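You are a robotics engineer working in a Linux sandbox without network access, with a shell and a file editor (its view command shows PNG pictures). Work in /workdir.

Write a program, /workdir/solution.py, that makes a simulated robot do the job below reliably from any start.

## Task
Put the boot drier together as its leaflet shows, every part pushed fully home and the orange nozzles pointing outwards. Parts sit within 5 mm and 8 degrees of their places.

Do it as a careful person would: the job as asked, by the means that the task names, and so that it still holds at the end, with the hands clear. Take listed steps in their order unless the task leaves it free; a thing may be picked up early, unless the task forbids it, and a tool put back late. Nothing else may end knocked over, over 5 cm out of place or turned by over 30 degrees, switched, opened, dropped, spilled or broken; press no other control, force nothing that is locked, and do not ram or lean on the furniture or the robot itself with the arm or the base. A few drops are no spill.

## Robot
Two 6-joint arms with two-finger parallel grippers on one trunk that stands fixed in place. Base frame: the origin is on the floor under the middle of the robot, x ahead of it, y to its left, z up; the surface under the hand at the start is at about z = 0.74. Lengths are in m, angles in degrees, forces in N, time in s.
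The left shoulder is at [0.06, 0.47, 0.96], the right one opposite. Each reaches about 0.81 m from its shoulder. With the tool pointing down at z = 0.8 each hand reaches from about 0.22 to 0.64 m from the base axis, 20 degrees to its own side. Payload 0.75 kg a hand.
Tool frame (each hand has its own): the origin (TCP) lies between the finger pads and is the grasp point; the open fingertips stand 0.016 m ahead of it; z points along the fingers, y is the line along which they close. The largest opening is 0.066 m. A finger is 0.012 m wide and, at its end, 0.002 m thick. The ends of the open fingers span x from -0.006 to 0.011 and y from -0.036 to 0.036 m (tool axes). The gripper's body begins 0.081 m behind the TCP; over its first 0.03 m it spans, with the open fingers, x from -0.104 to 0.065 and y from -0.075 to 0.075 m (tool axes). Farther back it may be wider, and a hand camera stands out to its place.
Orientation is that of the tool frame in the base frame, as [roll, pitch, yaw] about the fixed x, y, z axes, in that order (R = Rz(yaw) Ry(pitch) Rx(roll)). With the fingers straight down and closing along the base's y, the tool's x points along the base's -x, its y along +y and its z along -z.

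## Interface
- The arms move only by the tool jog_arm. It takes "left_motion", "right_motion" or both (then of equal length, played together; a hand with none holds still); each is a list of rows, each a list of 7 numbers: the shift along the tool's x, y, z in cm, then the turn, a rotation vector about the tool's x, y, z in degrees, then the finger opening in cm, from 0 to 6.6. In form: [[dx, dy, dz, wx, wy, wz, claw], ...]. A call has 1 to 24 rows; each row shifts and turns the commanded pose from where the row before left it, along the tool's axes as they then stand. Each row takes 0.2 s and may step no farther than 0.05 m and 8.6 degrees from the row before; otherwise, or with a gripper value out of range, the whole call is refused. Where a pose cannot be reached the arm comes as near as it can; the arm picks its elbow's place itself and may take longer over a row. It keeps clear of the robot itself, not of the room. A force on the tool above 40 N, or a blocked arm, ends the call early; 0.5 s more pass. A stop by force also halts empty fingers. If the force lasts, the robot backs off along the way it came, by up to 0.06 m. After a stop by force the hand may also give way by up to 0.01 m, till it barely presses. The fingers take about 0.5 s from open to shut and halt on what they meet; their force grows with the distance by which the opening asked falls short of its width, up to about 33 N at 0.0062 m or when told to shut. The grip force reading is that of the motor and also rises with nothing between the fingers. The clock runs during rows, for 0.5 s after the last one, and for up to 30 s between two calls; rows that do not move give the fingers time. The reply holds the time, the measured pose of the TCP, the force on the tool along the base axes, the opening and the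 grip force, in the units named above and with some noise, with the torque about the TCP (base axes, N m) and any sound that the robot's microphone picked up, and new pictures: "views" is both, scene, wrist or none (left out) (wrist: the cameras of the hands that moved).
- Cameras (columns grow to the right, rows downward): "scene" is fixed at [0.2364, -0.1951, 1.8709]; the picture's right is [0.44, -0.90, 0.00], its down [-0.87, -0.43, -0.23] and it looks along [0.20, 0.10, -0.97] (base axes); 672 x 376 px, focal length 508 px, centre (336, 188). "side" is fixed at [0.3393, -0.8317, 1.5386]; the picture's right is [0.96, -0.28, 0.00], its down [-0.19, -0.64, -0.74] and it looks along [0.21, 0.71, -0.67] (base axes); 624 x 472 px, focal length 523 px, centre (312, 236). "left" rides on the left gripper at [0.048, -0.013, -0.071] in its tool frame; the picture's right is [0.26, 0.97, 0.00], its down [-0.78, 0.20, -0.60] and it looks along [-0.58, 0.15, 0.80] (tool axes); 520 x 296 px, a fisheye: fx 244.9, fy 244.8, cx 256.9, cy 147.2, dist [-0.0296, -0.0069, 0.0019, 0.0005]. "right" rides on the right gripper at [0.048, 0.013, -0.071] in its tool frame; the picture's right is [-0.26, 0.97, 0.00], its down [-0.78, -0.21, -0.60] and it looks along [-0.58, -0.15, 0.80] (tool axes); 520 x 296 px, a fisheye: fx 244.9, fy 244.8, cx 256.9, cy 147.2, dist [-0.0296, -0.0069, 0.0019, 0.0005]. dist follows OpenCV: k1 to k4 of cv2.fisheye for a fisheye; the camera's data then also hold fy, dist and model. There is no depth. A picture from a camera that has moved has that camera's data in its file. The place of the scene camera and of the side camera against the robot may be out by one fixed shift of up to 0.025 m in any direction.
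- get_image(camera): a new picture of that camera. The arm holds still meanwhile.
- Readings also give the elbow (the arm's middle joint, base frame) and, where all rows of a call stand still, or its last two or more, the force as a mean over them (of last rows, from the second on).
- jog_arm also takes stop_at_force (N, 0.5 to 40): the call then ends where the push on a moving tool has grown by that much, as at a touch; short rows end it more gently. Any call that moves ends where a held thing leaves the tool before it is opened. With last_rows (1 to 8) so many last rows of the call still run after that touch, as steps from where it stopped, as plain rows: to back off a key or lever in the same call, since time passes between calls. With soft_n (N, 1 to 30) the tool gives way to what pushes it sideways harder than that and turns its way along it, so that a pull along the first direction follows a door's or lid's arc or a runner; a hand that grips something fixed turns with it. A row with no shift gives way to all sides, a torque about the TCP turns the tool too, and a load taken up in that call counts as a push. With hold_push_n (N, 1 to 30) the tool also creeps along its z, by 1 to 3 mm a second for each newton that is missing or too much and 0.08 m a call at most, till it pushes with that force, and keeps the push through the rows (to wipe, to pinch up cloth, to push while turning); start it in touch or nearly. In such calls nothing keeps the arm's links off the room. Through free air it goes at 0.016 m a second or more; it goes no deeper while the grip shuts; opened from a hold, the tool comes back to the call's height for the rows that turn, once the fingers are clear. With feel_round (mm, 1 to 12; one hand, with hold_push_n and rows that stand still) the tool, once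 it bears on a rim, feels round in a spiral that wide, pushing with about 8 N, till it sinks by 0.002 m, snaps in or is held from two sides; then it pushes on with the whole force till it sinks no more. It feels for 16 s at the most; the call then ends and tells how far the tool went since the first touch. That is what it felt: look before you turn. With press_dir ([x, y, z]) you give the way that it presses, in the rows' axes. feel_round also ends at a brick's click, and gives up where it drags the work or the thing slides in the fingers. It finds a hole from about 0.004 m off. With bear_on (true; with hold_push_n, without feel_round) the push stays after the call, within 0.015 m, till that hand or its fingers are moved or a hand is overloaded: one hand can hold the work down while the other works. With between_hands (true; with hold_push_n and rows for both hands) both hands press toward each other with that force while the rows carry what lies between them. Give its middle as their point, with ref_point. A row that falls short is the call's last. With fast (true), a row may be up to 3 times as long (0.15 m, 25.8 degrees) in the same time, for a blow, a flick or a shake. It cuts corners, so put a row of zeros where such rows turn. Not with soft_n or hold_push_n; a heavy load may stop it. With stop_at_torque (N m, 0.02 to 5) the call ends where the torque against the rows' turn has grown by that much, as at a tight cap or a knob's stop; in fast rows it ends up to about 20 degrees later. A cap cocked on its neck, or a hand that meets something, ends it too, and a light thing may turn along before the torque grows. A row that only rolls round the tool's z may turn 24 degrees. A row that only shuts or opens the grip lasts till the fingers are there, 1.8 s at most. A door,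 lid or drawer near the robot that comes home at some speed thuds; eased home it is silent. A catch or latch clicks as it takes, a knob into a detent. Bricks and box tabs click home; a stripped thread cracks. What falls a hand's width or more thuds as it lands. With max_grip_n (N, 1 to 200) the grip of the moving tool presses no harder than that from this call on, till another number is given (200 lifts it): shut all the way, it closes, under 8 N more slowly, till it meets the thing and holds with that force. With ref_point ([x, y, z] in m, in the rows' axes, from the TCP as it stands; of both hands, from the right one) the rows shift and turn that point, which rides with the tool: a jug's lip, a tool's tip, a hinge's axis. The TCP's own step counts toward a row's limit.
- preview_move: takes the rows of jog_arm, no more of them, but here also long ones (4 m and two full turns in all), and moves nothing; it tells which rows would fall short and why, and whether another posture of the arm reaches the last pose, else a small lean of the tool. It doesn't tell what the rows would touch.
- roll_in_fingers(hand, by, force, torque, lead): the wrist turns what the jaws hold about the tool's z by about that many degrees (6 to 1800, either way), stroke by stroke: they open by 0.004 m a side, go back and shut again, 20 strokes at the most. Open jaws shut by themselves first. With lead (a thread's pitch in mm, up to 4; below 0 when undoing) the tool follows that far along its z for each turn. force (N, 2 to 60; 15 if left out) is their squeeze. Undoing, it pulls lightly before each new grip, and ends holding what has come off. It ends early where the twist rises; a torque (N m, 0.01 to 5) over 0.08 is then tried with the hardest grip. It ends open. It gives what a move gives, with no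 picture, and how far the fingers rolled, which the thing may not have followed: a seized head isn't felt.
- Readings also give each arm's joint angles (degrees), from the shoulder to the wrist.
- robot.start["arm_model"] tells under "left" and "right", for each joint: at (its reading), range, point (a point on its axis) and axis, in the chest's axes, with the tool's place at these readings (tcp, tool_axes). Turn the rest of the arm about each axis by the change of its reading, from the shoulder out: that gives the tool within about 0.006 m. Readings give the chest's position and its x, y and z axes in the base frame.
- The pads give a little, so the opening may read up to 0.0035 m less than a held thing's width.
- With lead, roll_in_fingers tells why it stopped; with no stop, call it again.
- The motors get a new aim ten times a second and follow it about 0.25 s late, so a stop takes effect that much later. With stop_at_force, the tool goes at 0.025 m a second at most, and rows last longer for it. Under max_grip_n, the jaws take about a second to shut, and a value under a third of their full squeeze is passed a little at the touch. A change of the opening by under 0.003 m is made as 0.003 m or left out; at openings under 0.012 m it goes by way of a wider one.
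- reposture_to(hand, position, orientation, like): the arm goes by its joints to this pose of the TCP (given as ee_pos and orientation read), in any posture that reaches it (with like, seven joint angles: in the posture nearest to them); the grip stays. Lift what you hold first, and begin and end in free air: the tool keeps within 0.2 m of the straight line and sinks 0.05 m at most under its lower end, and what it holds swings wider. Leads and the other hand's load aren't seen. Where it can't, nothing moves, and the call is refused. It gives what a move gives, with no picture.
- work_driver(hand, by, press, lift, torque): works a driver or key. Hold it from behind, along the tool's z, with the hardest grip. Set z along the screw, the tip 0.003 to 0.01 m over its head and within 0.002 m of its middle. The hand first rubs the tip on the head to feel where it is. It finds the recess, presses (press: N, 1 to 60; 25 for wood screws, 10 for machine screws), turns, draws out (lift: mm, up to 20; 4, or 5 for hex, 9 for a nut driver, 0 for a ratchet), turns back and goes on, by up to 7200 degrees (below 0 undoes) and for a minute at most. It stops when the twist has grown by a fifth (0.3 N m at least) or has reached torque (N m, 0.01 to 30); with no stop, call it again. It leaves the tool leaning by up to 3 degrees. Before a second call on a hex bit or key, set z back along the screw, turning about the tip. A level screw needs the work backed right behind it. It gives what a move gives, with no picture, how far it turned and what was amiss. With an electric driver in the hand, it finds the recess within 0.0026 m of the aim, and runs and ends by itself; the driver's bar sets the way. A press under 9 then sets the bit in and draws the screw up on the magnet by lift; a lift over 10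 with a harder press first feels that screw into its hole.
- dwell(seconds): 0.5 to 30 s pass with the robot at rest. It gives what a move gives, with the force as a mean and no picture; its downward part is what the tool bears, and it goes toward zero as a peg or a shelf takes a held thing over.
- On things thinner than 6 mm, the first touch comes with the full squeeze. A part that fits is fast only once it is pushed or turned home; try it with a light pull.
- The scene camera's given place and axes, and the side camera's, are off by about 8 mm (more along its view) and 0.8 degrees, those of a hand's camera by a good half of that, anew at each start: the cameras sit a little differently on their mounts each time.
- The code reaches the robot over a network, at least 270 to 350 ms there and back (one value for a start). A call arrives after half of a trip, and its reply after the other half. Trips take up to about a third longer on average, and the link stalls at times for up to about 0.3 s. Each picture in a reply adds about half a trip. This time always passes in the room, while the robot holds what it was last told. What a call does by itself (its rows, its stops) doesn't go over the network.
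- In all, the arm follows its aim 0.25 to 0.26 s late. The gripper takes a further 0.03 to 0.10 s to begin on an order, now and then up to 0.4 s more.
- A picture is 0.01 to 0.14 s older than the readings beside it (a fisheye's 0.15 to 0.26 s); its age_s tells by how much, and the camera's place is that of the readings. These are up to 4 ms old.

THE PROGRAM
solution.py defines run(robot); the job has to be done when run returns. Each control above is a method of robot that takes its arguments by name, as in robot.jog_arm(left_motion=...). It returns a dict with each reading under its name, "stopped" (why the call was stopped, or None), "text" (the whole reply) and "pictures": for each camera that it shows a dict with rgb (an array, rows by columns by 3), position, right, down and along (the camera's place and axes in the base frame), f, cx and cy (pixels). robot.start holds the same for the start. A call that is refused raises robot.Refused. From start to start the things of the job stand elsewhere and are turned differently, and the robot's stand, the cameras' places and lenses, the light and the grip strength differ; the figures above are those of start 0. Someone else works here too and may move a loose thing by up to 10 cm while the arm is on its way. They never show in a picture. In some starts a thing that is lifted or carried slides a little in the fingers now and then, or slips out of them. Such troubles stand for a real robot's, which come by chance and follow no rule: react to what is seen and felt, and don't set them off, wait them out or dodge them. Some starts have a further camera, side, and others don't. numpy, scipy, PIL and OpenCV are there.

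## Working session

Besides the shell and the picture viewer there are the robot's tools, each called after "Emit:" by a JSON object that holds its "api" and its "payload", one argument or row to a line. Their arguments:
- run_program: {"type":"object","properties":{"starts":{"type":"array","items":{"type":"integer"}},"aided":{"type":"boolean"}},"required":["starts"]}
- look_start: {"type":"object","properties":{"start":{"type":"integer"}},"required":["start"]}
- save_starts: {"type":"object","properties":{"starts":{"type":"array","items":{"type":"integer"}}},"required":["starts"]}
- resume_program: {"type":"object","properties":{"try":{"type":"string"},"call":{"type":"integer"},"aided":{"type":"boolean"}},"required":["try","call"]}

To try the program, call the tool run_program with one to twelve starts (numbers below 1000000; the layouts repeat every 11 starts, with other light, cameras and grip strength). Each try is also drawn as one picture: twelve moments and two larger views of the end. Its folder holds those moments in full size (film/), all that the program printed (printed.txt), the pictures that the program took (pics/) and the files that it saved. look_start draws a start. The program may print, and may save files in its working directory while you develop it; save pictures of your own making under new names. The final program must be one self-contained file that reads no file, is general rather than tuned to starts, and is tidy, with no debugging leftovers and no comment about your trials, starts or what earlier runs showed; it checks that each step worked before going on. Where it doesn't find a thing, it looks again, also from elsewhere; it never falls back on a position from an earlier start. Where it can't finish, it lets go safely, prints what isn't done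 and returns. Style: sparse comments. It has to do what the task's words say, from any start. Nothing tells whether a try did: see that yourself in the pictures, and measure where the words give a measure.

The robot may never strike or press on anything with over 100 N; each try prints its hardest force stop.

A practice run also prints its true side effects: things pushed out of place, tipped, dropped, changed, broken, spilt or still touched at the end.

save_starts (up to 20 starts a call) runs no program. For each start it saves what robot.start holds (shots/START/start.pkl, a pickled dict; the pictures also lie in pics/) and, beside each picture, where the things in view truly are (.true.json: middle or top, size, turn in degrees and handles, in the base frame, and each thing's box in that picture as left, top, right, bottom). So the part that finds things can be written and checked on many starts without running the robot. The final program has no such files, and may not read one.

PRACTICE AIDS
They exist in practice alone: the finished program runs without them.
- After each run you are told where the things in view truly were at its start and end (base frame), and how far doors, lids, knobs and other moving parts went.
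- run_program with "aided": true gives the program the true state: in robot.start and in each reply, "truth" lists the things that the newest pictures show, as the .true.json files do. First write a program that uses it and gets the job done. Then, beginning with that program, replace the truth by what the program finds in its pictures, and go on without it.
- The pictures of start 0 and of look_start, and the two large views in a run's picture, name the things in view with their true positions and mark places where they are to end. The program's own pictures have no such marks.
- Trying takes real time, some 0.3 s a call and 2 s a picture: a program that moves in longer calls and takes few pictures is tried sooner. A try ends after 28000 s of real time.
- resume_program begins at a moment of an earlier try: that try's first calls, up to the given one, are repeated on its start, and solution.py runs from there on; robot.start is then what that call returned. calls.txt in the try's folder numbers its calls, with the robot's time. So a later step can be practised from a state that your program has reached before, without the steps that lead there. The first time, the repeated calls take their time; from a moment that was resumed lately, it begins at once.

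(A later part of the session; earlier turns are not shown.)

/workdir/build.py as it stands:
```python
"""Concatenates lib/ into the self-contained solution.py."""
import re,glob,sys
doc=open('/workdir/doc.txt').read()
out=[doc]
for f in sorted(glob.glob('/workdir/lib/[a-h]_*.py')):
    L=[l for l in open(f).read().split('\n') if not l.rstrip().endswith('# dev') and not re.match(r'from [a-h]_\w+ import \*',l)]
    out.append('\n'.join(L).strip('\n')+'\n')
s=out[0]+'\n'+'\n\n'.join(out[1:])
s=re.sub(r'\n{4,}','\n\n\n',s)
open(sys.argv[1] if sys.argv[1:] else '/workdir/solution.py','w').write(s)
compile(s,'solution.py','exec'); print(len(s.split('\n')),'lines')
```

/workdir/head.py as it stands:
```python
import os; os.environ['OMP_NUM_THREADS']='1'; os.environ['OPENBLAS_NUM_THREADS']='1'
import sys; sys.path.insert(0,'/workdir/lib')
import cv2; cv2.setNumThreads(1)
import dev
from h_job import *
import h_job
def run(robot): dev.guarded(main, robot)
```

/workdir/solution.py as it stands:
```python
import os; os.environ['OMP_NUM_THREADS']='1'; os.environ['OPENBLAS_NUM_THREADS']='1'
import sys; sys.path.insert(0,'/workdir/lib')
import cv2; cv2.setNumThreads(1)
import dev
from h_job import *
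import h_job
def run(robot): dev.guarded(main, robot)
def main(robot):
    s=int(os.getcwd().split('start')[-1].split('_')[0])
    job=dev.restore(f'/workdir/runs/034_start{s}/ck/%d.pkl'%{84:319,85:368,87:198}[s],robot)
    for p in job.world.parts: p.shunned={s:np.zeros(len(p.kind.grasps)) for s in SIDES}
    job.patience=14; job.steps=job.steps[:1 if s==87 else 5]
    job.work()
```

Emit:
{"api": "resume_program", "payload": {
  "try": "034_start87",
  "call": 198
}}

```text
start 87: the program ran to its end; ended at 835 s after 187 calls; force stops 1, the hardest at 40 N; side effects: none; picture: runs/038_start87/film.png
truly, at the start (base frame, m): boot drier base middle [0.601, 0.133, 0.777], turned -94.0 degrees; long pipe middle [0.605, 0.479, 0.823], turned -99.0 degrees; short pipe middle [0.516, 0.493, 0.788], turned -99.0 degrees; boot nozzle middle [0.555, -0.104, 0.783], turned -90.0 degrees; glove paddle middle [0.47, -0.108, 0.788], turned -90.0 degrees; long pipe middle [0.591, 0.39, 0.823], turned -99.0 degrees; short pipe middle [0.502, 0.404, 0.788], turned -99.0 degrees; boot nozzle middle [0.537, -0.222, 0.783], turned -63.0 degrees; glove paddle middle [0.483, -0.328, 0.784], turned 51.0 degrees; charcoal filter middle [0.655, -0.16, 0.774], turned -90.0 degrees; teal towel middle [0.555, 0.692, 0.761], its own corners [[0.572, 0.7, 0.743], [0.666, 0.731, 0.754], [0.521, 0.717, 0.777], [0.407, 0.75, 0.743]], 24% lying open; yellow t-shirt middle [0.583, -0.451, 0.772], its own corners (two of the hem, then the upper outer ends) [[0.504, -0.455, 0.741], [0.576, -0.447, 0.741], [0.632, -0.549, 0.741], [0.528, -0.374, 0.741]], the middle of its top edge [0.667, -0.473, 0.745], 21% lying open
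truly, at the end (base frame, m): boot drier base middle [0.285, -0.015, 0.777], turned -91.0 degrees; long pipe middle [0.605, 0.479, 0.823], turned -99.0 degrees; short pipe middle [0.516, 0.493, 0.788], turned -99.0 degrees; boot nozzle middle [0.555, -0.104, 0.783], turned -90.0 degrees; glove paddle middle [0.47, -0.108, 0.788], turned -90.0 degrees; long pipe middle [0.591, 0.39, 0.823], turned -99.0 degrees; short pipe middle [0.502, 0.404, 0.788], turned -99.0 degrees; boot nozzle middle [0.537, -0.222, 0.783], turned -63.0 degrees; glove paddle middle [0.483, -0.328, 0.784], turned 51.0 degrees; charcoal filter middle [0.289, -0.015, 0.79], turned 89.0 degrees; pipe tray middle [0.553, 0.442, 0.746], turned -99.0 degrees; yellow t-shirt middle [0.583, -0.451, 0.772], its own corners (two of the hem, then the upper outer ends) [[0.504, -0.455, 0.741], [0.576, -0.447, 0.741], [0.632, -0.549, 0.741], [0.528, -0.374, 0.741]], the middle of its top edge [0.667, -0.473, 0.745], 21% lying open
missed the filter
no way to take the filter
the filter jammed on its way home
the filter jammed on its way home
```

```bash
cd /workdir && grep -v "track\|hover\|lower\|base left" runs/038_start87/trace.txt | cut -c1-170 | head -150
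```

```text
[200] FETCH filter 54.7 right [ 0.294 -0.012  0.8  ] 87 [1. 0. 0.] 0.066 askew 36
[208] grasp miss [-0.756  1.004  0.853 -2.714  4.131 -1.522]
[209] gripped filter 0.0173 0.04 33.0
[210]    >> jog_arm stopped in row 2 (right hand): the held thing left the tool; the commanded pose is now the measured one []
[212] TROUBLE missed the filter
[216]   refit filter 0.85 97 JUMP[1,-7,15,51,11,8]
[216] TROUBLE no way to take the filter
[218] FETCH filter 46.7 left [ 0.287 -0.028  0.801] 89 [0.985 0.174 0.   ] 0.066 askew 0
[220] off [-0.323 -1.106 -0.05   0.094  0.302 -0.164] q [ -1.988 -24.491 109.253   1.205  93.94   -0.006] [-2.0, -24.5, 0.0, 109.3, 1.2, 93.9, 0.0]
[222] off [-0.1    1.634 -0.561  0.154  0.049 -0.52 ] q [68.898 50.258 49.97  -9.617 77.82  69.804] [68.9, 50.3, 0.0, 50.0, -9.6, 77.8, 69.7]
[229] grasp miss [-1.072 -1.139  1.849 -0.414 -9.06  -6.165]
[230] gripped filter 0.0387 0.04 32.7
[232]   refit filter 0.61 158 
[232] lay-by cost 30.3 1
[232] SET DOWN [0.281 0.304 0.748] 89 165
[235]   refit filter 0.66 166 
[245] FETCH filter 14.9 left [0.281 0.308 0.746] 90 [ 0.766  0.    -0.643] 0.0635 askew 0
[255] grasp miss [ 0.428  1.37   0.115  4.203 -2.222 18.051]
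[256] gripped filter 0.0349 0.0355 33.1
[258]   refit filter 0.8 221 
[258] DELIVER filter 2.8
[261]   refit filter 0.75 221 
[265]   refit filter 0.77 219 
[267] off [ 0.004  0.043 -0.062 -1.097  0.045  0.649] q [ 56.045  27.326 105.568  75.119  24.064 -99.859] [56.1, 27.3, 0.0, 105.6, 75.1, 24.0, -99.9]
[268] off [-0.012  0.099  0.056  1.06  -0.042 -1.538] q [  56.033   27.425  105.624   76.98    23.995 -101.752] [56.1, 27.4, 0.0, 105.6, 76.7, 24.0, -101.5]
[270] off [-0.046 -0.006 -0.043 -1.247  0.083  0.599] q [  56.012   27.42   105.582   75.359   24.091 -100.563] [56.1, 27.4, 0.0, 105.6, 75.3, 24.0, -100.6]
[271] plunge 0 [0. 0.] [ -0.3  -0.6  36.7   6.4  15.9 -11.2] doubt [0.7 0.7 0.7 5.5 8.6 8.1]
[272]   sink 27.0 0 [ 2.   0.6 32.3  5.9 -7.8 -2.4] [-0.8  2.5  8.9] 0.0349
[273]   sink 27.0 4 [ 2.   0.8 30.3  2.3 -7.7  5.9] [-1.7  1.8  7.2] 0.0349
[274]   sink 27.0 11 [ 1.8  0.4 27.8  2.4 -2.5 -1.1] [-2.7  3.2 10.5] 0.0349
[275]   sink 19.8 4 [  4.2   0.4  26.4  -0.1 -12.7  -0.2] [-3.4  4.9 13.1] 0.0349
[276]   sink 18.4 14 [  5.5   1.3  25.1   4.6 -14.4  -0.3] [-6.6 17.8 25.5] 0.0349
[277]   sink 17.1 17 [  5.5   1.3  25.    3.5 -12.7  -3.3] [-10.9  19.   27.3] 0.0349
[278]   sink 25.0 2 [ 4.9  0.7 24.9  0.3  1.1 -3.6] [-1.5  6.8  4.5] 0.0349
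[278] TROUBLE the filter jammed on its way home
[282]   refit filter 0.75 218 
[282] DELIVER filter 3.4
[284]   refit filter 0.74 218 
[285] off [-0.143 -0.107  0.167  0.951 -0.077 -1.002] q [  55.543   26.385  106.85    80.729   24.621 -104.862] [55.6, 26.4, 0.0, 106.8, 80.6, 24.6, -104.8]
[287] off [ 0.002 -0.047 -0.037 -1.562 -0.022  1.37 ] q [  55.555   26.428  106.835   79.153   24.874 -103.373] [55.6, 26.4, 0.0, 106.9, 79.3, 24.8, -103.5]
[288]   refit filter 0.76 218 
[292]   refit filter 0.76 218 
[294] off [ 0.02   0.018  0.057 -1.341 -0.07   1.244] q [  55.584   26.473  106.958   79.058   24.775 -103.339] [55.6, 26.5, 0.0, 106.9, 78.9, 24.8, -103.2]
[296]   refit filter 0.76 218 
[300] plunge 0 [0. 0.] [-0.3 -0.  36.9 -5.7  8.5  6.2] doubt [0.6 0.6 0.6 4.8 8.1 6.9]
[301]   sink 27.0 0 [  3.    0.4  32.8   2.7 -12.2  -6.1] [-0.9  3.5  9.2] 0.0349
[302]    >> jog_arm stopped in row 2 (left hand): it sank and bears again, or is held from two sides; the commanded pose is now the measured one ['the left tool went sinc
[303]   refit filter 0.72 149 
[303]   felt [ 0.4  0.3 27.5 -7.5 68.1 -8.4] [-3.9  2.   0.1]  
[304]   sink 19.5 4 [  3.5   0.6  26.9   7.4 -12.3  -3.3] [-1.   2.4 12.9] 0.0349
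[305]   sink 18.9 14 [  4.9   1.   26.    4.3 -14.   -0.6] [-8.7 16.7 25.8] 0.0349
[306]    >> jog_arm stopped in row 5 (left hand): the force on the tool passed its limit at 40 N (the readings are from after the stop); the commanded pose is now the mea
[306]   sink 18.0 17 [ 4.7  0.3 26.  -0.6 -8.8 -2.4] [-3.   5.7  2.8] 0.0349
[306] TROUBLE the filter jammed on its way home
[309] off [ 0.104  0.045  0.537  1.055 -0.006 -1.326] q [  55.025   24.082  109.231   92.84    27.041 -116.513] [55.0, 24.1, 0.0, 109.2, 92.8, 27.0, -116.6]
[310]   refit filter 0.71 188 
[310] lay-by cost 12.5 0
[310] SET DOWN [0.28 0.24 0.74] 0 -149
[312] off [ 0.253  0.036 -1.089 -1.843 -0.461  2.386] q [  21.757   29.992  109.603   39.191   81.811 -147.723] [21.8, 29.9, 0.0, 109.6, 39.2, 81.8, -147.7]
[313]   refit filter 0.74 183 
[325] FETCH filter 2.5 left [0.283 0.242 0.74 ] 1 [ 0.    -0.342 -0.94 ] 0.0395 askew 0
[333] grasp miss [ 0.466 -0.658 -1.215 -1.021  1.993  0.525]
[334] gripped filter 0.0109 0.0115 32.6
[336]   refit filter 0.58 70 
[336] DELIVER filter 2.4
[339]   refit filter 0.62 70 
[343]   refit filter 0.57 70 
[346]   refit filter 0.57 71 
[347] off [-0.032  0.057 -1.043  0.133  0.463 -0.138] q [  71.595   39.234   70.696  -20.228   65.785 -100.628] [71.6, 39.2, 0.0, 70.8, -20.3, 65.7, -100.7]
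[350] plunge 0 [0. 0.] [ 0.6 -0.4 37.6  7.2 -9.6 -2.9] doubt [ 0.7  0.9  0.9 14.6  7.9  7.7]
[351]   sink 27.0 0 [-0.2 -0.6 31.1 -3.3 -1.4 -6. ] [-0.3 -0.6  8. ] 0.0109
[352]   sink 27.0 4 [ 0.  -0.3 29.7 -1.6  1.9 -2. ] [ 0.5 -1.6  7.4] 0.0109
[353]   sink 27.0 11 [ 0.1 -0.4 27.3  1.9 -3.   3.2] [-2.8  7.4 11.9] 0.0109
[354]   sink 19.3 4 [-0.5 -0.9 24.5 -3.4  2.  -0.4] [-0.8 -0.5 14.2] 0.0109
[355]   sink 16.5 4 [-0.7 -1.3 23.8 -5.2  3.6 -2.7] [-2.   0.9 14.9] 0.0109
[356]   sink 15.8 14 [-0.1 -1.  14.8  0.1 -1.3  2.3] [ 0.2 -1.4 14.2] 0.0109
[357]   sink 6.8 14 [ 1.1 -0.2  2.4  3.6 -4.5  1.5] [-0.2  2.  13.3] 0.0109
[358]   sink 0.0 14 [ 0.8 -0.2  0.5  3.6 -2.8 -0.9] [ 0.6  0.  12.8] 0.0109
[359]   sink 0.0 24 [ 1.  -0.1 -1.6  3.7 -1.2  3.7] [-0.1  2.4 16.7] 0.0109
[360]   sink -1.6 24 [ 1.2 -0.1 -1.6  3.7 -2.8  6. ] [-1.7  3.9 18.1] 0.0109
[361]   sink -1.6 28 [ 1.   0.1 -1.9  3.6  0.5  3.1] [ 2.2 -6.4 21. ] 0.0109
[362]   sink -1.9 31 [ 1.2  0.8 -2.2  5.4 -1.1  3.7] [-2.4  5.8 25.6] 0.0109
[363]   sink -2.2 2 [ 1.1  1.3 -2.4  1.8  2.2  0.7] [-1.8  5.7 -3. ] 0.0109
[367]   refit filter 0.88 50 
[367] SEATED filter 1 [ 0.5  0.6 -1.7 -1.9  2.5  1.8] 
[371]   refit filter 0.8 15 
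[373] off [ 0.619 -1.113 -0.066 -0.403 -0.091  0.698] q [  1.137 -24.047 108.768  -0.223  93.883   0.921] [1.2, -24.0, 0.0, 108.8, -0.3, 93.9, 0.9]
[375]   refit filter 0.73 24 
[375] CHECK fil0[1,1,-2,-3,3,4]
[377]   refit filter 0.74 27 
```

```bash
cd /workdir && python build.py && cp solution.py old/v5/built_after_pinches.py && cat head.py - > solution.py <<< 'main=h_job.run' && cat solution.py | tail -3
```

```text
1899 lines
import h_job
def run(robot): dev.guarded(main, robot)
main=h_job.run
```

Emit:
{"api": "run_program", "payload": {
  "starts": [88,89,90,91,92,93,94,95,96,97,98]
}}

```text
start 88: the program ran to its end; ended at 952 s after 421 calls; force stops 0; side effects: none; picture: runs/039_start88/film.png
truly, at the start (base frame, m): boot drier base middle [0.587, 0.042, 0.777], turned -83.0 degrees; long pipe middle [0.582, 0.335, 0.823], turned -89.0 degrees; short pipe middle [0.492, 0.334, 0.788], turned -89.0 degrees; boot nozzle middle [0.526, -0.228, 0.783], turned -84.0 degrees; glove paddle middle [0.442, -0.241, 0.788], turned -84.0 degrees; long pipe middle [0.583, 0.245, 0.823], turned -89.0 degrees; short pipe middle [0.493, 0.244, 0.788], turned -89.0 degrees; boot nozzle middle [0.537, -0.333, 0.783], turned -84.0 degrees; glove paddle middle [0.467, -0.325, 0.788], turned -45.0 degrees; charcoal filter middle [0.631, -0.273, 0.774], turned -84.0 degrees; nozzle tray middle [0.542, -0.283, 0.748], turned -84.0 degrees; pipe tray middle [0.538, 0.289, 0.746], turned -89.0 degrees
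truly, at the end (base frame, m): boot drier base middle [0.289, -0.01, 0.777], turned -91.0 degrees; long pipe middle [0.332, -0.081, 0.876], turned -91.0 degrees; short pipe middle [0.252, -0.079, 0.841], turned 88.0 degrees; boot nozzle middle [0.335, 0.073, 0.976], turned 89.0 degrees; glove paddle middle [0.252, -0.079, 0.911], turned -92.0 degrees; long pipe middle [0.335, 0.059, 0.876], turned -91.0 degrees; short pipe middle [0.255, 0.061, 0.841], turned -91.0 degrees; boot nozzle middle [0.332, -0.095, 0.976], turned -91.0 degrees; glove paddle middle [0.255, 0.061, 0.911], turned -92.0 degrees; charcoal filter middle [0.293, -0.01, 0.79], turned -91.0 degrees; teal towel middle [0.555, 0.592, 0.761], its own corners [[0.572, 0.6, 0.743], [0.666, 0.631, 0.754], [0.521, 0.617, 0.777], [0.407, 0.65, 0.743]], 24% lying open; yellow t-shirt middle [0.583, -0.551, 0.772], its own corners (two of the hem, then the upper outer ends) [[0.504, -0.555, 0.741], [0.576, -0.547, 0.741], [0.632, -0.649, 0.741], [0.528, -0.474, 0.741]], the middle of its top edge [0.667, -0.573, 0.745], 21% lying open

start 89: the program ran to its end; ended at 1162 s after 539 calls; force stops 0; side effects: none; picture: runs/039_start89/film.png
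truly, at the start (base frame, m): boot drier base middle [0.588, 0.067, 0.777], turned -95.0 degrees; long pipe middle [0.595, 0.379, 0.823], turned -84.0 degrees; short pipe middle [0.506, 0.369, 0.788], turned -84.0 degrees; boot nozzle middle [0.521, -0.146, 0.783], turned -90.0 degrees; glove paddle middle [0.436, -0.149, 0.788], turned -90.0 degrees; long pipe middle [0.605, 0.289, 0.823], turned -84.0 degrees; short pipe middle [0.515, 0.28, 0.788], turned -84.0 degrees; boot nozzle middle [0.619, -0.272, 0.783], turned 22.0 degrees; glove paddle middle [0.466, -0.367, 0.784], turned 113.0 degrees; charcoal filter middle [0.621, -0.202, 0.774], turned -90.0 degrees; nozzle tray middle [0.531, -0.202, 0.748], turned -90.0 degrees; pipe tray middle [0.555, 0.329, 0.746], turned -84.0 degrees
truly, at the end (base frame, m): boot drier base middle [0.28, -0.01, 0.777], turned -91.0 degrees; long pipe middle [0.322, -0.081, 0.876], turned -91.0 degrees; short pipe middle [0.243, -0.08, 0.841], turned 88.0 degrees; boot nozzle middle [0.322, -0.095, 0.976], turned -91.0 degrees; glove paddle middle [0.246, 0.061, 0.911], turned -91.0 degrees; long pipe middle [0.325, 0.059, 0.876], turned -91.0 degrees; short pipe middle [0.246, 0.061, 0.841], turned -91.0 degrees; boot nozzle middle [0.325, 0.072, 0.976], turned 89.0 degrees; glove paddle middle [0.242, -0.08, 0.911], turned 88.0 degrees; charcoal filter middle [0.284, -0.01, 0.79], turned -91.0 degrees; yellow t-shirt middle [0.583, -0.501, 0.772], its own corners (two of the hem, then the upper outer ends) [[0.504, -0.505, 0.741], [0.576, -0.497, 0.741], [0.632, -0.599, 0.741], [0.528, -0.424, 0.741]], the middle of its top edge [0.667, -0.523, 0.745], 21% lying open

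start 90: the program ran to its end; ended at 1064 s after 496 calls; force stops 0; side effects: none; picture: runs/039_start90/film.png
truly, at the start (base frame, m): boot drier base middle [0.594, 0.043, 0.777], turned -98.0 degrees; long pipe middle [0.603, 0.343, 0.823], turned -100.0 degrees; short pipe middle [0.515, 0.359, 0.788], turned -100.0 degrees; boot nozzle middle [0.535, -0.205, 0.783], turned -98.0 degrees; glove paddle middle [0.45, -0.198, 0.788], turned -98.0 degrees; long pipe middle [0.587, 0.254, 0.823], turned -100.0 degrees; short pipe middle [0.499, 0.271, 0.788], turned -100.0 degrees; boot nozzle middle [0.542, -0.34, 0.783], turned -33.0 degrees; glove paddle middle [0.65, -0.341, 0.788], turned 89.0 degrees; charcoal filter middle [0.626, -0.274, 0.774], turned -98.0 degrees; pipe tray middle [0.551, 0.307, 0.746], turned -100.0 degrees; nozzle tray middle [0.537, -0.262, 0.748], turned -98.0 degrees
truly, at the end (base frame, m): boot drier base middle [0.28, -0.003, 0.777], turned -89.0 degrees; long pipe middle [0.325, -0.072, 0.876], turned -89.0 degrees; short pipe middle [0.242, 0.066, 0.841], turned 91.0 degrees; boot nozzle middle [0.325, -0.086, 0.976], turned -89.0 degrees; glove paddle middle [0.242, 0.067, 0.911], turned -89.0 degrees; long pipe middle [0.322, 0.068, 0.876], turned 91.0 degrees; short pipe middle [0.246, -0.074, 0.841], turned 92.0 degrees; boot nozzle middle [0.322, 0.082, 0.976], turned 91.0 degrees; glove paddle middle [0.246, -0.073, 0.911], turned 93.0 degrees; charcoal filter middle [0.284, -0.003, 0.79], turned -89.0 degrees; teal towel middle [0.555, 0.592, 0.761], its own corners [[0.572, 0.6, 0.743], [0.666, 0.631, 0.754], [0.521, 0.617, 0.777], [0.407, 0.65, 0.743]], 24% lying open; yellow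 t-shirt middle [0.583, -0.551, 0.772], its own corners (two of the hem, then the upper outer ends) [[0.504, -0.555, 0.741], [0.576, -0.547, 0.741], [0.632, -0.649, 0.741], [0.528, -0.474, 0.741]], the middle of its top edge [0.667, -0.573, 0.745], 21% lying open

start 91: the program ran to its end; ended at 964 s after 459 calls; force stops 0; side effects: none; picture: runs/039_start91/film.png
truly, at the start (base frame, m): boot drier base middle [0.579, 0.127, 0.777], turned -90.0 degrees; long pipe middle [0.602, 0.412, 0.823], turned -93.0 degrees; short pipe middle [0.512, 0.416, 0.788], turned -93.0 degrees; boot nozzle middle [0.551, -0.1, 0.783], turned -92.0 degrees; glove paddle middle [0.465, -0.102, 0.788], turned -92.0 degrees; long pipe middle [0.597, 0.322, 0.823], turned -93.0 degrees; short pipe middle [0.507, 0.326, 0.788], turned -93.0 degrees; boot nozzle middle [0.68, -0.21, 0.783], turned -5.0 degrees; glove paddle middle [0.474, -0.306, 0.784], turned 126.0 degrees; charcoal filter middle [0.649, -0.159, 0.774], turned -92.0 degrees; pipe tray middle [0.555, 0.369, 0.746], turned -93.0 degrees; nozzle tray middle [0.559, -0.156, 0.748], turned -92.0 degrees
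truly, at the end (base frame, m): boot drier base middle [0.292, -0.011, 0.777], turned -91.0 degrees; long pipe middle [0.334, -0.082, 0.876], turned -91.0 degrees; short pipe middle [0.255, -0.08, 0.841], turned 89.0 degrees; boot nozzle middle [0.334, -0.096, 0.976], turned -91.0 degrees; glove paddle middle [0.258, 0.059, 0.911], turned -91.0 degrees; long pipe middle [0.337, 0.058, 0.876], turned -91.0 degrees; short pipe middle [0.258, 0.06, 0.841], turned 89.0 degrees; boot nozzle middle [0.338, 0.071, 0.976], turned 89.0 degrees; glove paddle middle [0.254, -0.08, 0.911], turned 89.0 degrees; charcoal filter middle [0.296, -0.011, 0.79], turned -91.0 degrees; yellow t-shirt middle [0.583, -0.451, 0.772], its own corners (two of the hem, then the upper outer ends) [[0.504, -0.455, 0.741], [0.576, -0.447, 0.741], [0.632, -0.549, 0.741], [0.528, -0.374, 0.741]], the middle of its top edge [0.667, -0.473, 0.745], 21% lying open; pipe tray middle [0.55, 0.37, 0.746], turned -93.0 degrees

start 92: the program ran to its end; ended at 1119 s after 535 calls; force stops 0; side effects: none; picture: runs/039_start92/film.png
truly, at the start (base frame, m): boot drier base middle [0.598, 0.129, 0.777], turned -88.0 degrees; long pipe middle [0.602, 0.423, 0.823], turned -99.0 degrees; short pipe middle [0.513, 0.437, 0.788], turned -99.0 degrees; boot nozzle middle [0.524, -0.111, 0.783], turned -91.0 degrees; glove paddle middle [0.439, -0.113, 0.788], turned -91.0 degrees; long pipe middle [0.588, 0.334, 0.823], turned -99.0 degrees; short pipe middle [0.499, 0.348, 0.788], turned -99.0 degrees; boot nozzle middle [0.631, -0.241, 0.783], turned 75.0 degrees; glove paddle middle [0.539, -0.237, 0.788], turned -117.0 degrees; charcoal filter middle [0.623, -0.169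, 0.774], turned -91.0 degrees; nozzle tray middle [0.533, -0.167, 0.748], turned -91.0 degrees; pipe tray middle [0.55, 0.386, 0.746], turned -99.0 degrees
truly, at the end (base frame, m): boot drier base middle [0.288, -0.009, 0.777], turned -91.0 degrees; long pipe middle [0.33, -0.08, 0.876], turned -91.0 degrees; short pipe middle [0.25, -0.079, 0.841], turned 89.0 degrees; boot nozzle middle [0.33, -0.094, 0.976], turned -91.0 degrees; glove paddle middle [0.25, -0.079, 0.911], turned -91.0 degrees; long pipe middle [0.333, 0.06, 0.876], turned -91.0 degrees; short pipe middle [0.253, 0.061, 0.841], turned 89.0 degrees; boot nozzle middle [0.333, 0.074, 0.976], turned 89.0 degrees; glove paddle middle [0.254, 0.061, 0.911], turned -91.0 degrees; charcoal filter middle [0.292, -0.01, 0.79], turned 89.0 degrees; yellow t-shirt middle [0.583, -0.451, 0.772], its own corners (two of the hem, then the upper outer ends) [[0.504, -0.455, 0.741], [0.576, -0.447, 0.741], [0.632, -0.549, 0.741], [0.528, -0.374, 0.741]], the middle of its top edge [0.667, -0.473, 0.745], 21% lying open; pipe tray middle [0.55, 0.386, 0.746], turned -99.0 degrees

start 93: the program ran to its end; ended at 1020 s after 451 calls; force stops 0; side effects: none; picture: runs/039_start93/film.png
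truly, at the start (base frame, m): boot drier base middle [0.58, -0.015, 0.777], turned -95.0 degrees; long pipe middle [0.603, 0.32, 0.823], turned -94.0 degrees; short pipe middle [0.513, 0.327, 0.788], turned -94.0 degrees; boot nozzle middle [0.556, -0.253, 0.783], turned -89.0 degrees; glove paddle middle [0.471, -0.259, 0.788], turned -89.0 degrees; long pipe middle [0.596, 0.23, 0.823], turned -94.0 degrees; short pipe middle [0.506, 0.237, 0.788], turned -94.0 degrees; boot nozzle middle [0.516, -0.465, 0.779], turned 53.0 degrees; glove paddle middle [0.474, -0.363, 0.788], turned -89.0 degrees; charcoal filter middle [0.658, -0.307, 0.774], turned -89.0 degrees; nozzle tray middle [0.568, -0.309, 0.748], turned -89.0 degrees; pipe tray middle [0.554, 0.278, 0.746], turned -94.0 degrees
truly, at the end (base frame, m): boot drier base middle [0.293, -0.004, 0.777], turned -88.0 degrees; long pipe middle [0.339, -0.073, 0.876], turned -88.0 degrees; short pipe middle [0.259, -0.076, 0.841], turned 92.0 degrees; boot nozzle middle [0.339, -0.087, 0.976], turned -88.0 degrees; glove paddle middle [0.259, -0.076, 0.911], turned -89.0 degrees; long pipe middle [0.334, 0.067, 0.876], turned 92.0 degrees; short pipe middle [0.254, 0.064, 0.841], turned -88.0 degrees; boot nozzle middle [0.333, 0.081, 0.976], turned 92.0 degrees; glove paddle middle [0.254, 0.064, 0.911], turned -88.0 degrees; charcoal filter middle [0.297, -0.005, 0.79], turned -88.0 degrees; teal towel middle [0.555, 0.542, 0.761], its own corners [[0.572, 0.55, 0.743], [0.666, 0.581, 0.754], [0.521, 0.567, 0.777], [0.407, 0.6, 0.743]], 24% lying open; yellow t-shirt middle [0.583, -0.601, 0.772], its own corners (two of the hem, then the upper outer ends) [[0.504, -0.605, 0.741], [0.576, -0.597,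 0.741], [0.632, -0.699, 0.741], [0.528, -0.524, 0.741]], the middle of its top edge [0.667, -0.623, 0.745], 21% lying open

start 94: the program ran to its end; ended at 1033 s after 459 calls; force stops 0; side effects: none; picture: runs/039_start94/film.png
truly, at the start (base frame, m): boot drier base middle [0.584, 0.104, 0.777], turned -84.0 degrees; long pipe middle [0.602, 0.396, 0.823], turned -97.0 degrees; short pipe middle [0.512, 0.407, 0.788], turned -97.0 degrees; boot nozzle middle [0.555, -0.104, 0.783], turned -90.0 degrees; glove paddle middle [0.47, -0.108, 0.788], turned -90.0 degrees; long pipe middle [0.591, 0.307, 0.823], turned -97.0 degrees; short pipe middle [0.501, 0.318, 0.788], turned -97.0 degrees; boot nozzle middle [0.47, -0.207, 0.783], turned -147.0 degrees; glove paddle middle [0.473, -0.319, 0.784], turned 97.0 degrees; charcoal filter middle [0.655, -0.16, 0.774], turned -90.0 degrees; pipe tray middle [0.552, 0.357, 0.746], turned -97.0 degrees; nozzle tray middle [0.565, -0.16, 0.748], turned -90.0 degrees
truly, at the end (base frame, m): boot drier base middle [0.285, -0.006, 0.777], turned -88.0 degrees; long pipe middle [0.33, -0.075, 0.876], turned -89.0 degrees; short pipe middle [0.247, 0.063, 0.841], turned 92.0 degrees; boot nozzle middle [0.331, -0.089, 0.976], turned -90.0 degrees; glove paddle middle [0.25, -0.078, 0.911], turned 92.0 degrees; long pipe middle [0.326, 0.065, 0.876], turned 92.0 degrees; short pipe middle [0.25, -0.077, 0.841], turned 92.0 degrees; boot nozzle middle [0.326, 0.079, 0.976], turned 92.0 degrees; glove paddle middle [0.247, 0.063, 0.911], turned 92.0 degrees; charcoal filter middle [0.289, -0.006, 0.791], turned -88.0 degrees; yellow t-shirt middle [0.583, -0.451, 0.772], its own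 corners (two of the hem, then the upper outer ends) [[0.504, -0.455, 0.741], [0.576, -0.447, 0.741], [0.632, -0.549, 0.741], [0.528, -0.374, 0.741]], the middle of its top edge [0.667, -0.473, 0.745], 21% lying open; pipe tray middle [0.552, 0.357, 0.746], turned -97.0 degrees

start 95: the program ran to its end; ended at 1348 s after 579 calls; force stops 0; side effects: none; picture: runs/039_start95/film.png
truly, at the start (base frame, m): boot drier base middle [0.582, 0.045, 0.777], turned -88.0 degrees; long pipe middle [0.595, 0.373, 0.823], turned -98.0 degrees; short pipe middle [0.506, 0.386, 0.788], turned -98.0 degrees; boot nozzle middle [0.529, -0.219, 0.783], turned -86.0 degrees; glove paddle middle [0.445, -0.228, 0.788], turned -86.0 degrees; long pipe middle [0.583, 0.284, 0.823], turned -98.0 degrees; short pipe middle [0.494, 0.297, 0.788], turned -98.0 degrees; boot nozzle middle [0.542, -0.309, 0.783], turned 86.0 degrees; glove paddle middle [0.61, -0.33, 0.788], turned -92.0 degrees; charcoal filter middle [0.632, -0.268, 0.774], turned -86.0 degrees; yellow t-shirt middle [0.583, -0.551, 0.772], its own corners (two of the hem, then the upper outer ends) [[0.504, -0.555, 0.741], [0.576, -0.547, 0.741], [0.632, -0.649, 0.741], [0.528, -0.474, 0.741]], the middle of its top edge [0.667, -0.573, 0.745], 21% lying open
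truly, at the end (base frame, m): boot drier base middle [0.286, -0.008, 0.777], turned -89.0 degrees; long pipe middle [0.331, -0.077, 0.876], turned -89.0 degrees; short pipe middle [0.251, -0.078, 0.841], turned 91.0 degrees; boot nozzle middle [0.328, 0.076, 0.976], turned 91.0 degrees; glove paddle middle [0.249, 0.062, 0.911], turned -89.0 degrees; long pipe middle [0.329, 0.063, 0.876], turned -89.0 degrees; short pipe middle [0.249, 0.062, 0.841], turned 91.0 degrees; boot nozzle middle [0.331, -0.091, 0.976], turned -89.0 degrees; glove paddle middle [0.251, -0.078, 0.911], turned -89.0 degrees; charcoal filter middle [0.29, -0.007, 0.79], turned -89.0 degrees; teal towel middle [0.555, 0.592, 0.761], its own corners [[0.572, 0.6, 0.743], [0.666, 0.631, 0.754], [0.521, 0.617, 0.777], [0.407, 0.65, 0.743]], 24% lying open; yellow t-shirt middle [0.583, -0.551, 0.772], its own corners (two of the hem, then the upper outer ends) [[0.504, -0.555, 0.741], [0.576, -0.547, 0.741], [0.632, -0.649, 0.741], [0.528, -0.474, 0.741]], the middle of its top edge [0.667, -0.573, 0.745], 21% lying open; pipe tray middle [0.544, 0.335, 0.746], turned -98.0 degrees
the filter jammed on its way home

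start 96: the program ran to its end; ended at 1028 s after 478 calls; force stops 0; side effects: none; picture: runs/039_start96/film.png
truly, at the start (base frame, m): boot drier base middle [0.582, -0.062, 0.777], turned -84.0 degrees; long pipe middle [0.595, 0.264, 0.823], turned -94.0 degrees; short pipe middle [0.505, 0.271, 0.788], turned -94.0 degrees; boot nozzle middle [0.555, -0.304, 0.783], turned -90.0 degrees; glove paddle middle [0.47, -0.308, 0.788], turned -90.0 degrees; long pipe middle [0.588, 0.174, 0.823], turned -94.0 degrees; short pipe middle [0.498, 0.181, 0.788], turned -94.0 degrees; boot nozzle middle [0.534, -0.407, 0.783], turned 73.0 degrees; glove paddle middle [0.574, -0.52, 0.784], turned -129.0 degrees; charcoal filter middle [0.655, -0.36, 0.774], turned -90.0 degrees; nozzle tray middle [0.565, -0.36, 0.748], turned -90.0 degrees; teal towel middle [0.555, 0.492, 0.761], its own corners [[0.572, 0.5, 0.743], [0.666, 0.531, 0.754], [0.521, 0.517, 0.777], [0.407, 0.55, 0.743]], 24% lying open
truly, at the end (base frame, m): boot drier base middle [0.296, -0.015, 0.777], turned -91.0 degrees; long pipe middle [0.338, -0.086, 0.876], turned -91.0 degrees; short pipe middle [0.262, 0.056, 0.841], turned -92.0 degrees; boot nozzle middle [0.338, -0.1, 0.976], turned -91.0 degrees; glove paddle middle [0.261, 0.055, 0.911], turned 88.0 degrees; long pipe middle [0.342, 0.054, 0.876], turned -91.0 degrees; short pipe middle [0.259, -0.084, 0.841], turned -91.0 degrees; boot nozzle middle [0.342, 0.067, 0.976], turned 89.0 degrees; glove paddle middle [0.259, -0.084, 0.911], turned 89.0 degrees; charcoal filter middle [0.3, -0.015, 0.79], turned 89.0 degrees; teal towel middle [0.555, 0.492, 0.761], its own corners [[0.572, 0.5, 0.743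], [0.666, 0.531, 0.754], [0.521, 0.517, 0.777], [0.407, 0.55, 0.743]], 24% lying open; nozzle tray middle [0.565, -0.36, 0.748], turned -90.0 degrees

start 97: the program ran to its end; ended at 1157 s after 534 calls; force stops 0; side effects: none; picture: runs/039_start97/film.png
truly, at the start (base frame, m): boot drier base middle [0.599, 0.036, 0.777], turned -76.0 degrees; long pipe middle [0.585, 0.362, 0.823], turned -90.0 degrees; short pipe middle [0.495, 0.361, 0.788], turned -90.0 degrees; boot nozzle middle [0.552, -0.21, 0.783], turned -87.0 degrees; glove paddle middle [0.468, -0.218, 0.788], turned -87.0 degrees; long pipe middle [0.585, 0.272, 0.823], turned -90.0 degrees; short pipe middle [0.495, 0.271, 0.788], turned -90.0 degrees; boot nozzle middle [0.523, -0.403, 0.764], turned -173.0 degrees; glove paddle middle [0.663, -0.321, 0.788], turned 89.0 degrees; charcoal filter middle [0.655, -0.261, 0.774], turned -87.0 degrees; nozzle tray middle [0.565, -0.265, 0.748], turned -87.0 degrees; teal towel middle [0.555, 0.592, 0.761], its own corners [[0.572, 0.6, 0.743], [0.666, 0.631, 0.754], [0.521, 0.617, 0.777], [0.407, 0.65, 0.743]], 24% lying open
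truly, at the end (base frame, m): boot drier base middle [0.284, -0.011, 0.777], turned -93.0 degrees; long pipe middle [0.324, -0.083, 0.876], turned -93.0 degrees; short pipe middle [0.244, -0.079, 0.841], turned 88.0 degrees; boot nozzle middle [0.324, -0.096, 0.976], turned -93.0 degrees; glove paddle middle [0.251, 0.06, 0.911], turned -93.0 degrees; long pipe middle [0.331, 0.057, 0.876], turned -93.0 degrees; short pipe middle [0.251, 0.061, 0.841], turned 87.0 degrees; boot nozzle middle [0.332, 0.07, 0.976], turned 87.0 degrees; glove paddle middle [0.244, -0.079, 0.911], turned 88.0 degrees; charcoal filter middle [0.288, -0.01, 0.79], turned 87.0 degrees; yellow t-shirt middle [0.583, -0.551, 0.772], its own corners (two of the hem, then the upper outer ends) [[0.504, -0.555, 0.741], [0.576, -0.547, 0.741], [0.632, -0.649, 0.741], [0.528, -0.474, 0.741]], the middle of its top edge [0.667, -0.573, 0.745], 21% lying open; teal towel middle [0.555, 0.592, 0.761], its own corners [[0.572, 0.6, 0.743], [0.666, 0.631, 0.754], [0.521, 0.617, 0.777], [0.407, 0.65, 0.743]], 24% lying open; pipe tray middle [0.54, 0.316, 0.746], turned -90.0 degrees

start 98: the program ran to its end; ended at 1253 s after 596 calls; force stops 0; side effects: none; picture: runs/039_start98/film.png
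truly, at the start (base frame, m): boot drier base middle [0.601, 0.133, 0.777], turned -94.0 degrees; long pipe middle [0.605, 0.479, 0.823], turned -99.0 degrees; short pipe middle [0.516, 0.493, 0.788], turned -99.0 degrees; boot nozzle middle [0.555, -0.104, 0.783], turned -90.0 degrees; glove paddle middle [0.47, -0.108, 0.788], turned -90.0 degrees; long pipe middle [0.591, 0.39, 0.823], turned -99.0 degrees; short pipe middle [0.502, 0.404, 0.788], turned -99.0 degrees; boot nozzle middle [0.537, -0.222, 0.783], turned -63.0 degrees; glove paddle middle [0.483, -0.328, 0.784], turned 51.0 degrees; charcoal filter middle [0.655, -0.16, 0.774], turned -90.0 degrees; nozzle tray middle [0.565, -0.16, 0.748], turned -90.0 degrees; pipe tray middle [0.553, 0.442, 0.746], turned -99.0 degrees
truly, at the end (base frame, m): boot drier base middle [0.289, -0.015, 0.777], turned -91.0 degrees; long pipe middle [0.334, 0.054, 0.876], turned -90.0 degrees; short pipe middle [0.251, -0.085, 0.841], turned 89.0 degrees; boot nozzle middle [0.331, -0.1, 0.976], turned -91.0 degrees; glove paddle middle [0.254, 0.056, 0.911], turned -91.0 degrees; long pipe middle [0.332, -0.086, 0.876], turned 89.0 degrees; short pipe middle [0.254, 0.055, 0.841], turned 89.0 degrees; boot nozzle middle [0.334, 0.067, 0.976], turned 90.0 degrees; glove paddle middle [0.251, -0.086, 0.911], turned 89.0 degrees; charcoal filter middle [0.293, -0.016, 0.79], turned -90.0 degrees; yellow t-shirt middle [0.583, -0.451, 0.772], its own corners (two of the hem, then the upper outer ends) [[0.504, -0.455, 0.741], [0.576, -0.447, 0.741], [0.632, -0.549, 0.741], [0.528, -0.374, 0.741]], the middle of its top edge [0.667, -0.473, 0.745], 21% lying open; pipe tray middle [0.553, 0.442, 0.746], turned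 -99.0 degrees
the filter jammed on its way home
```

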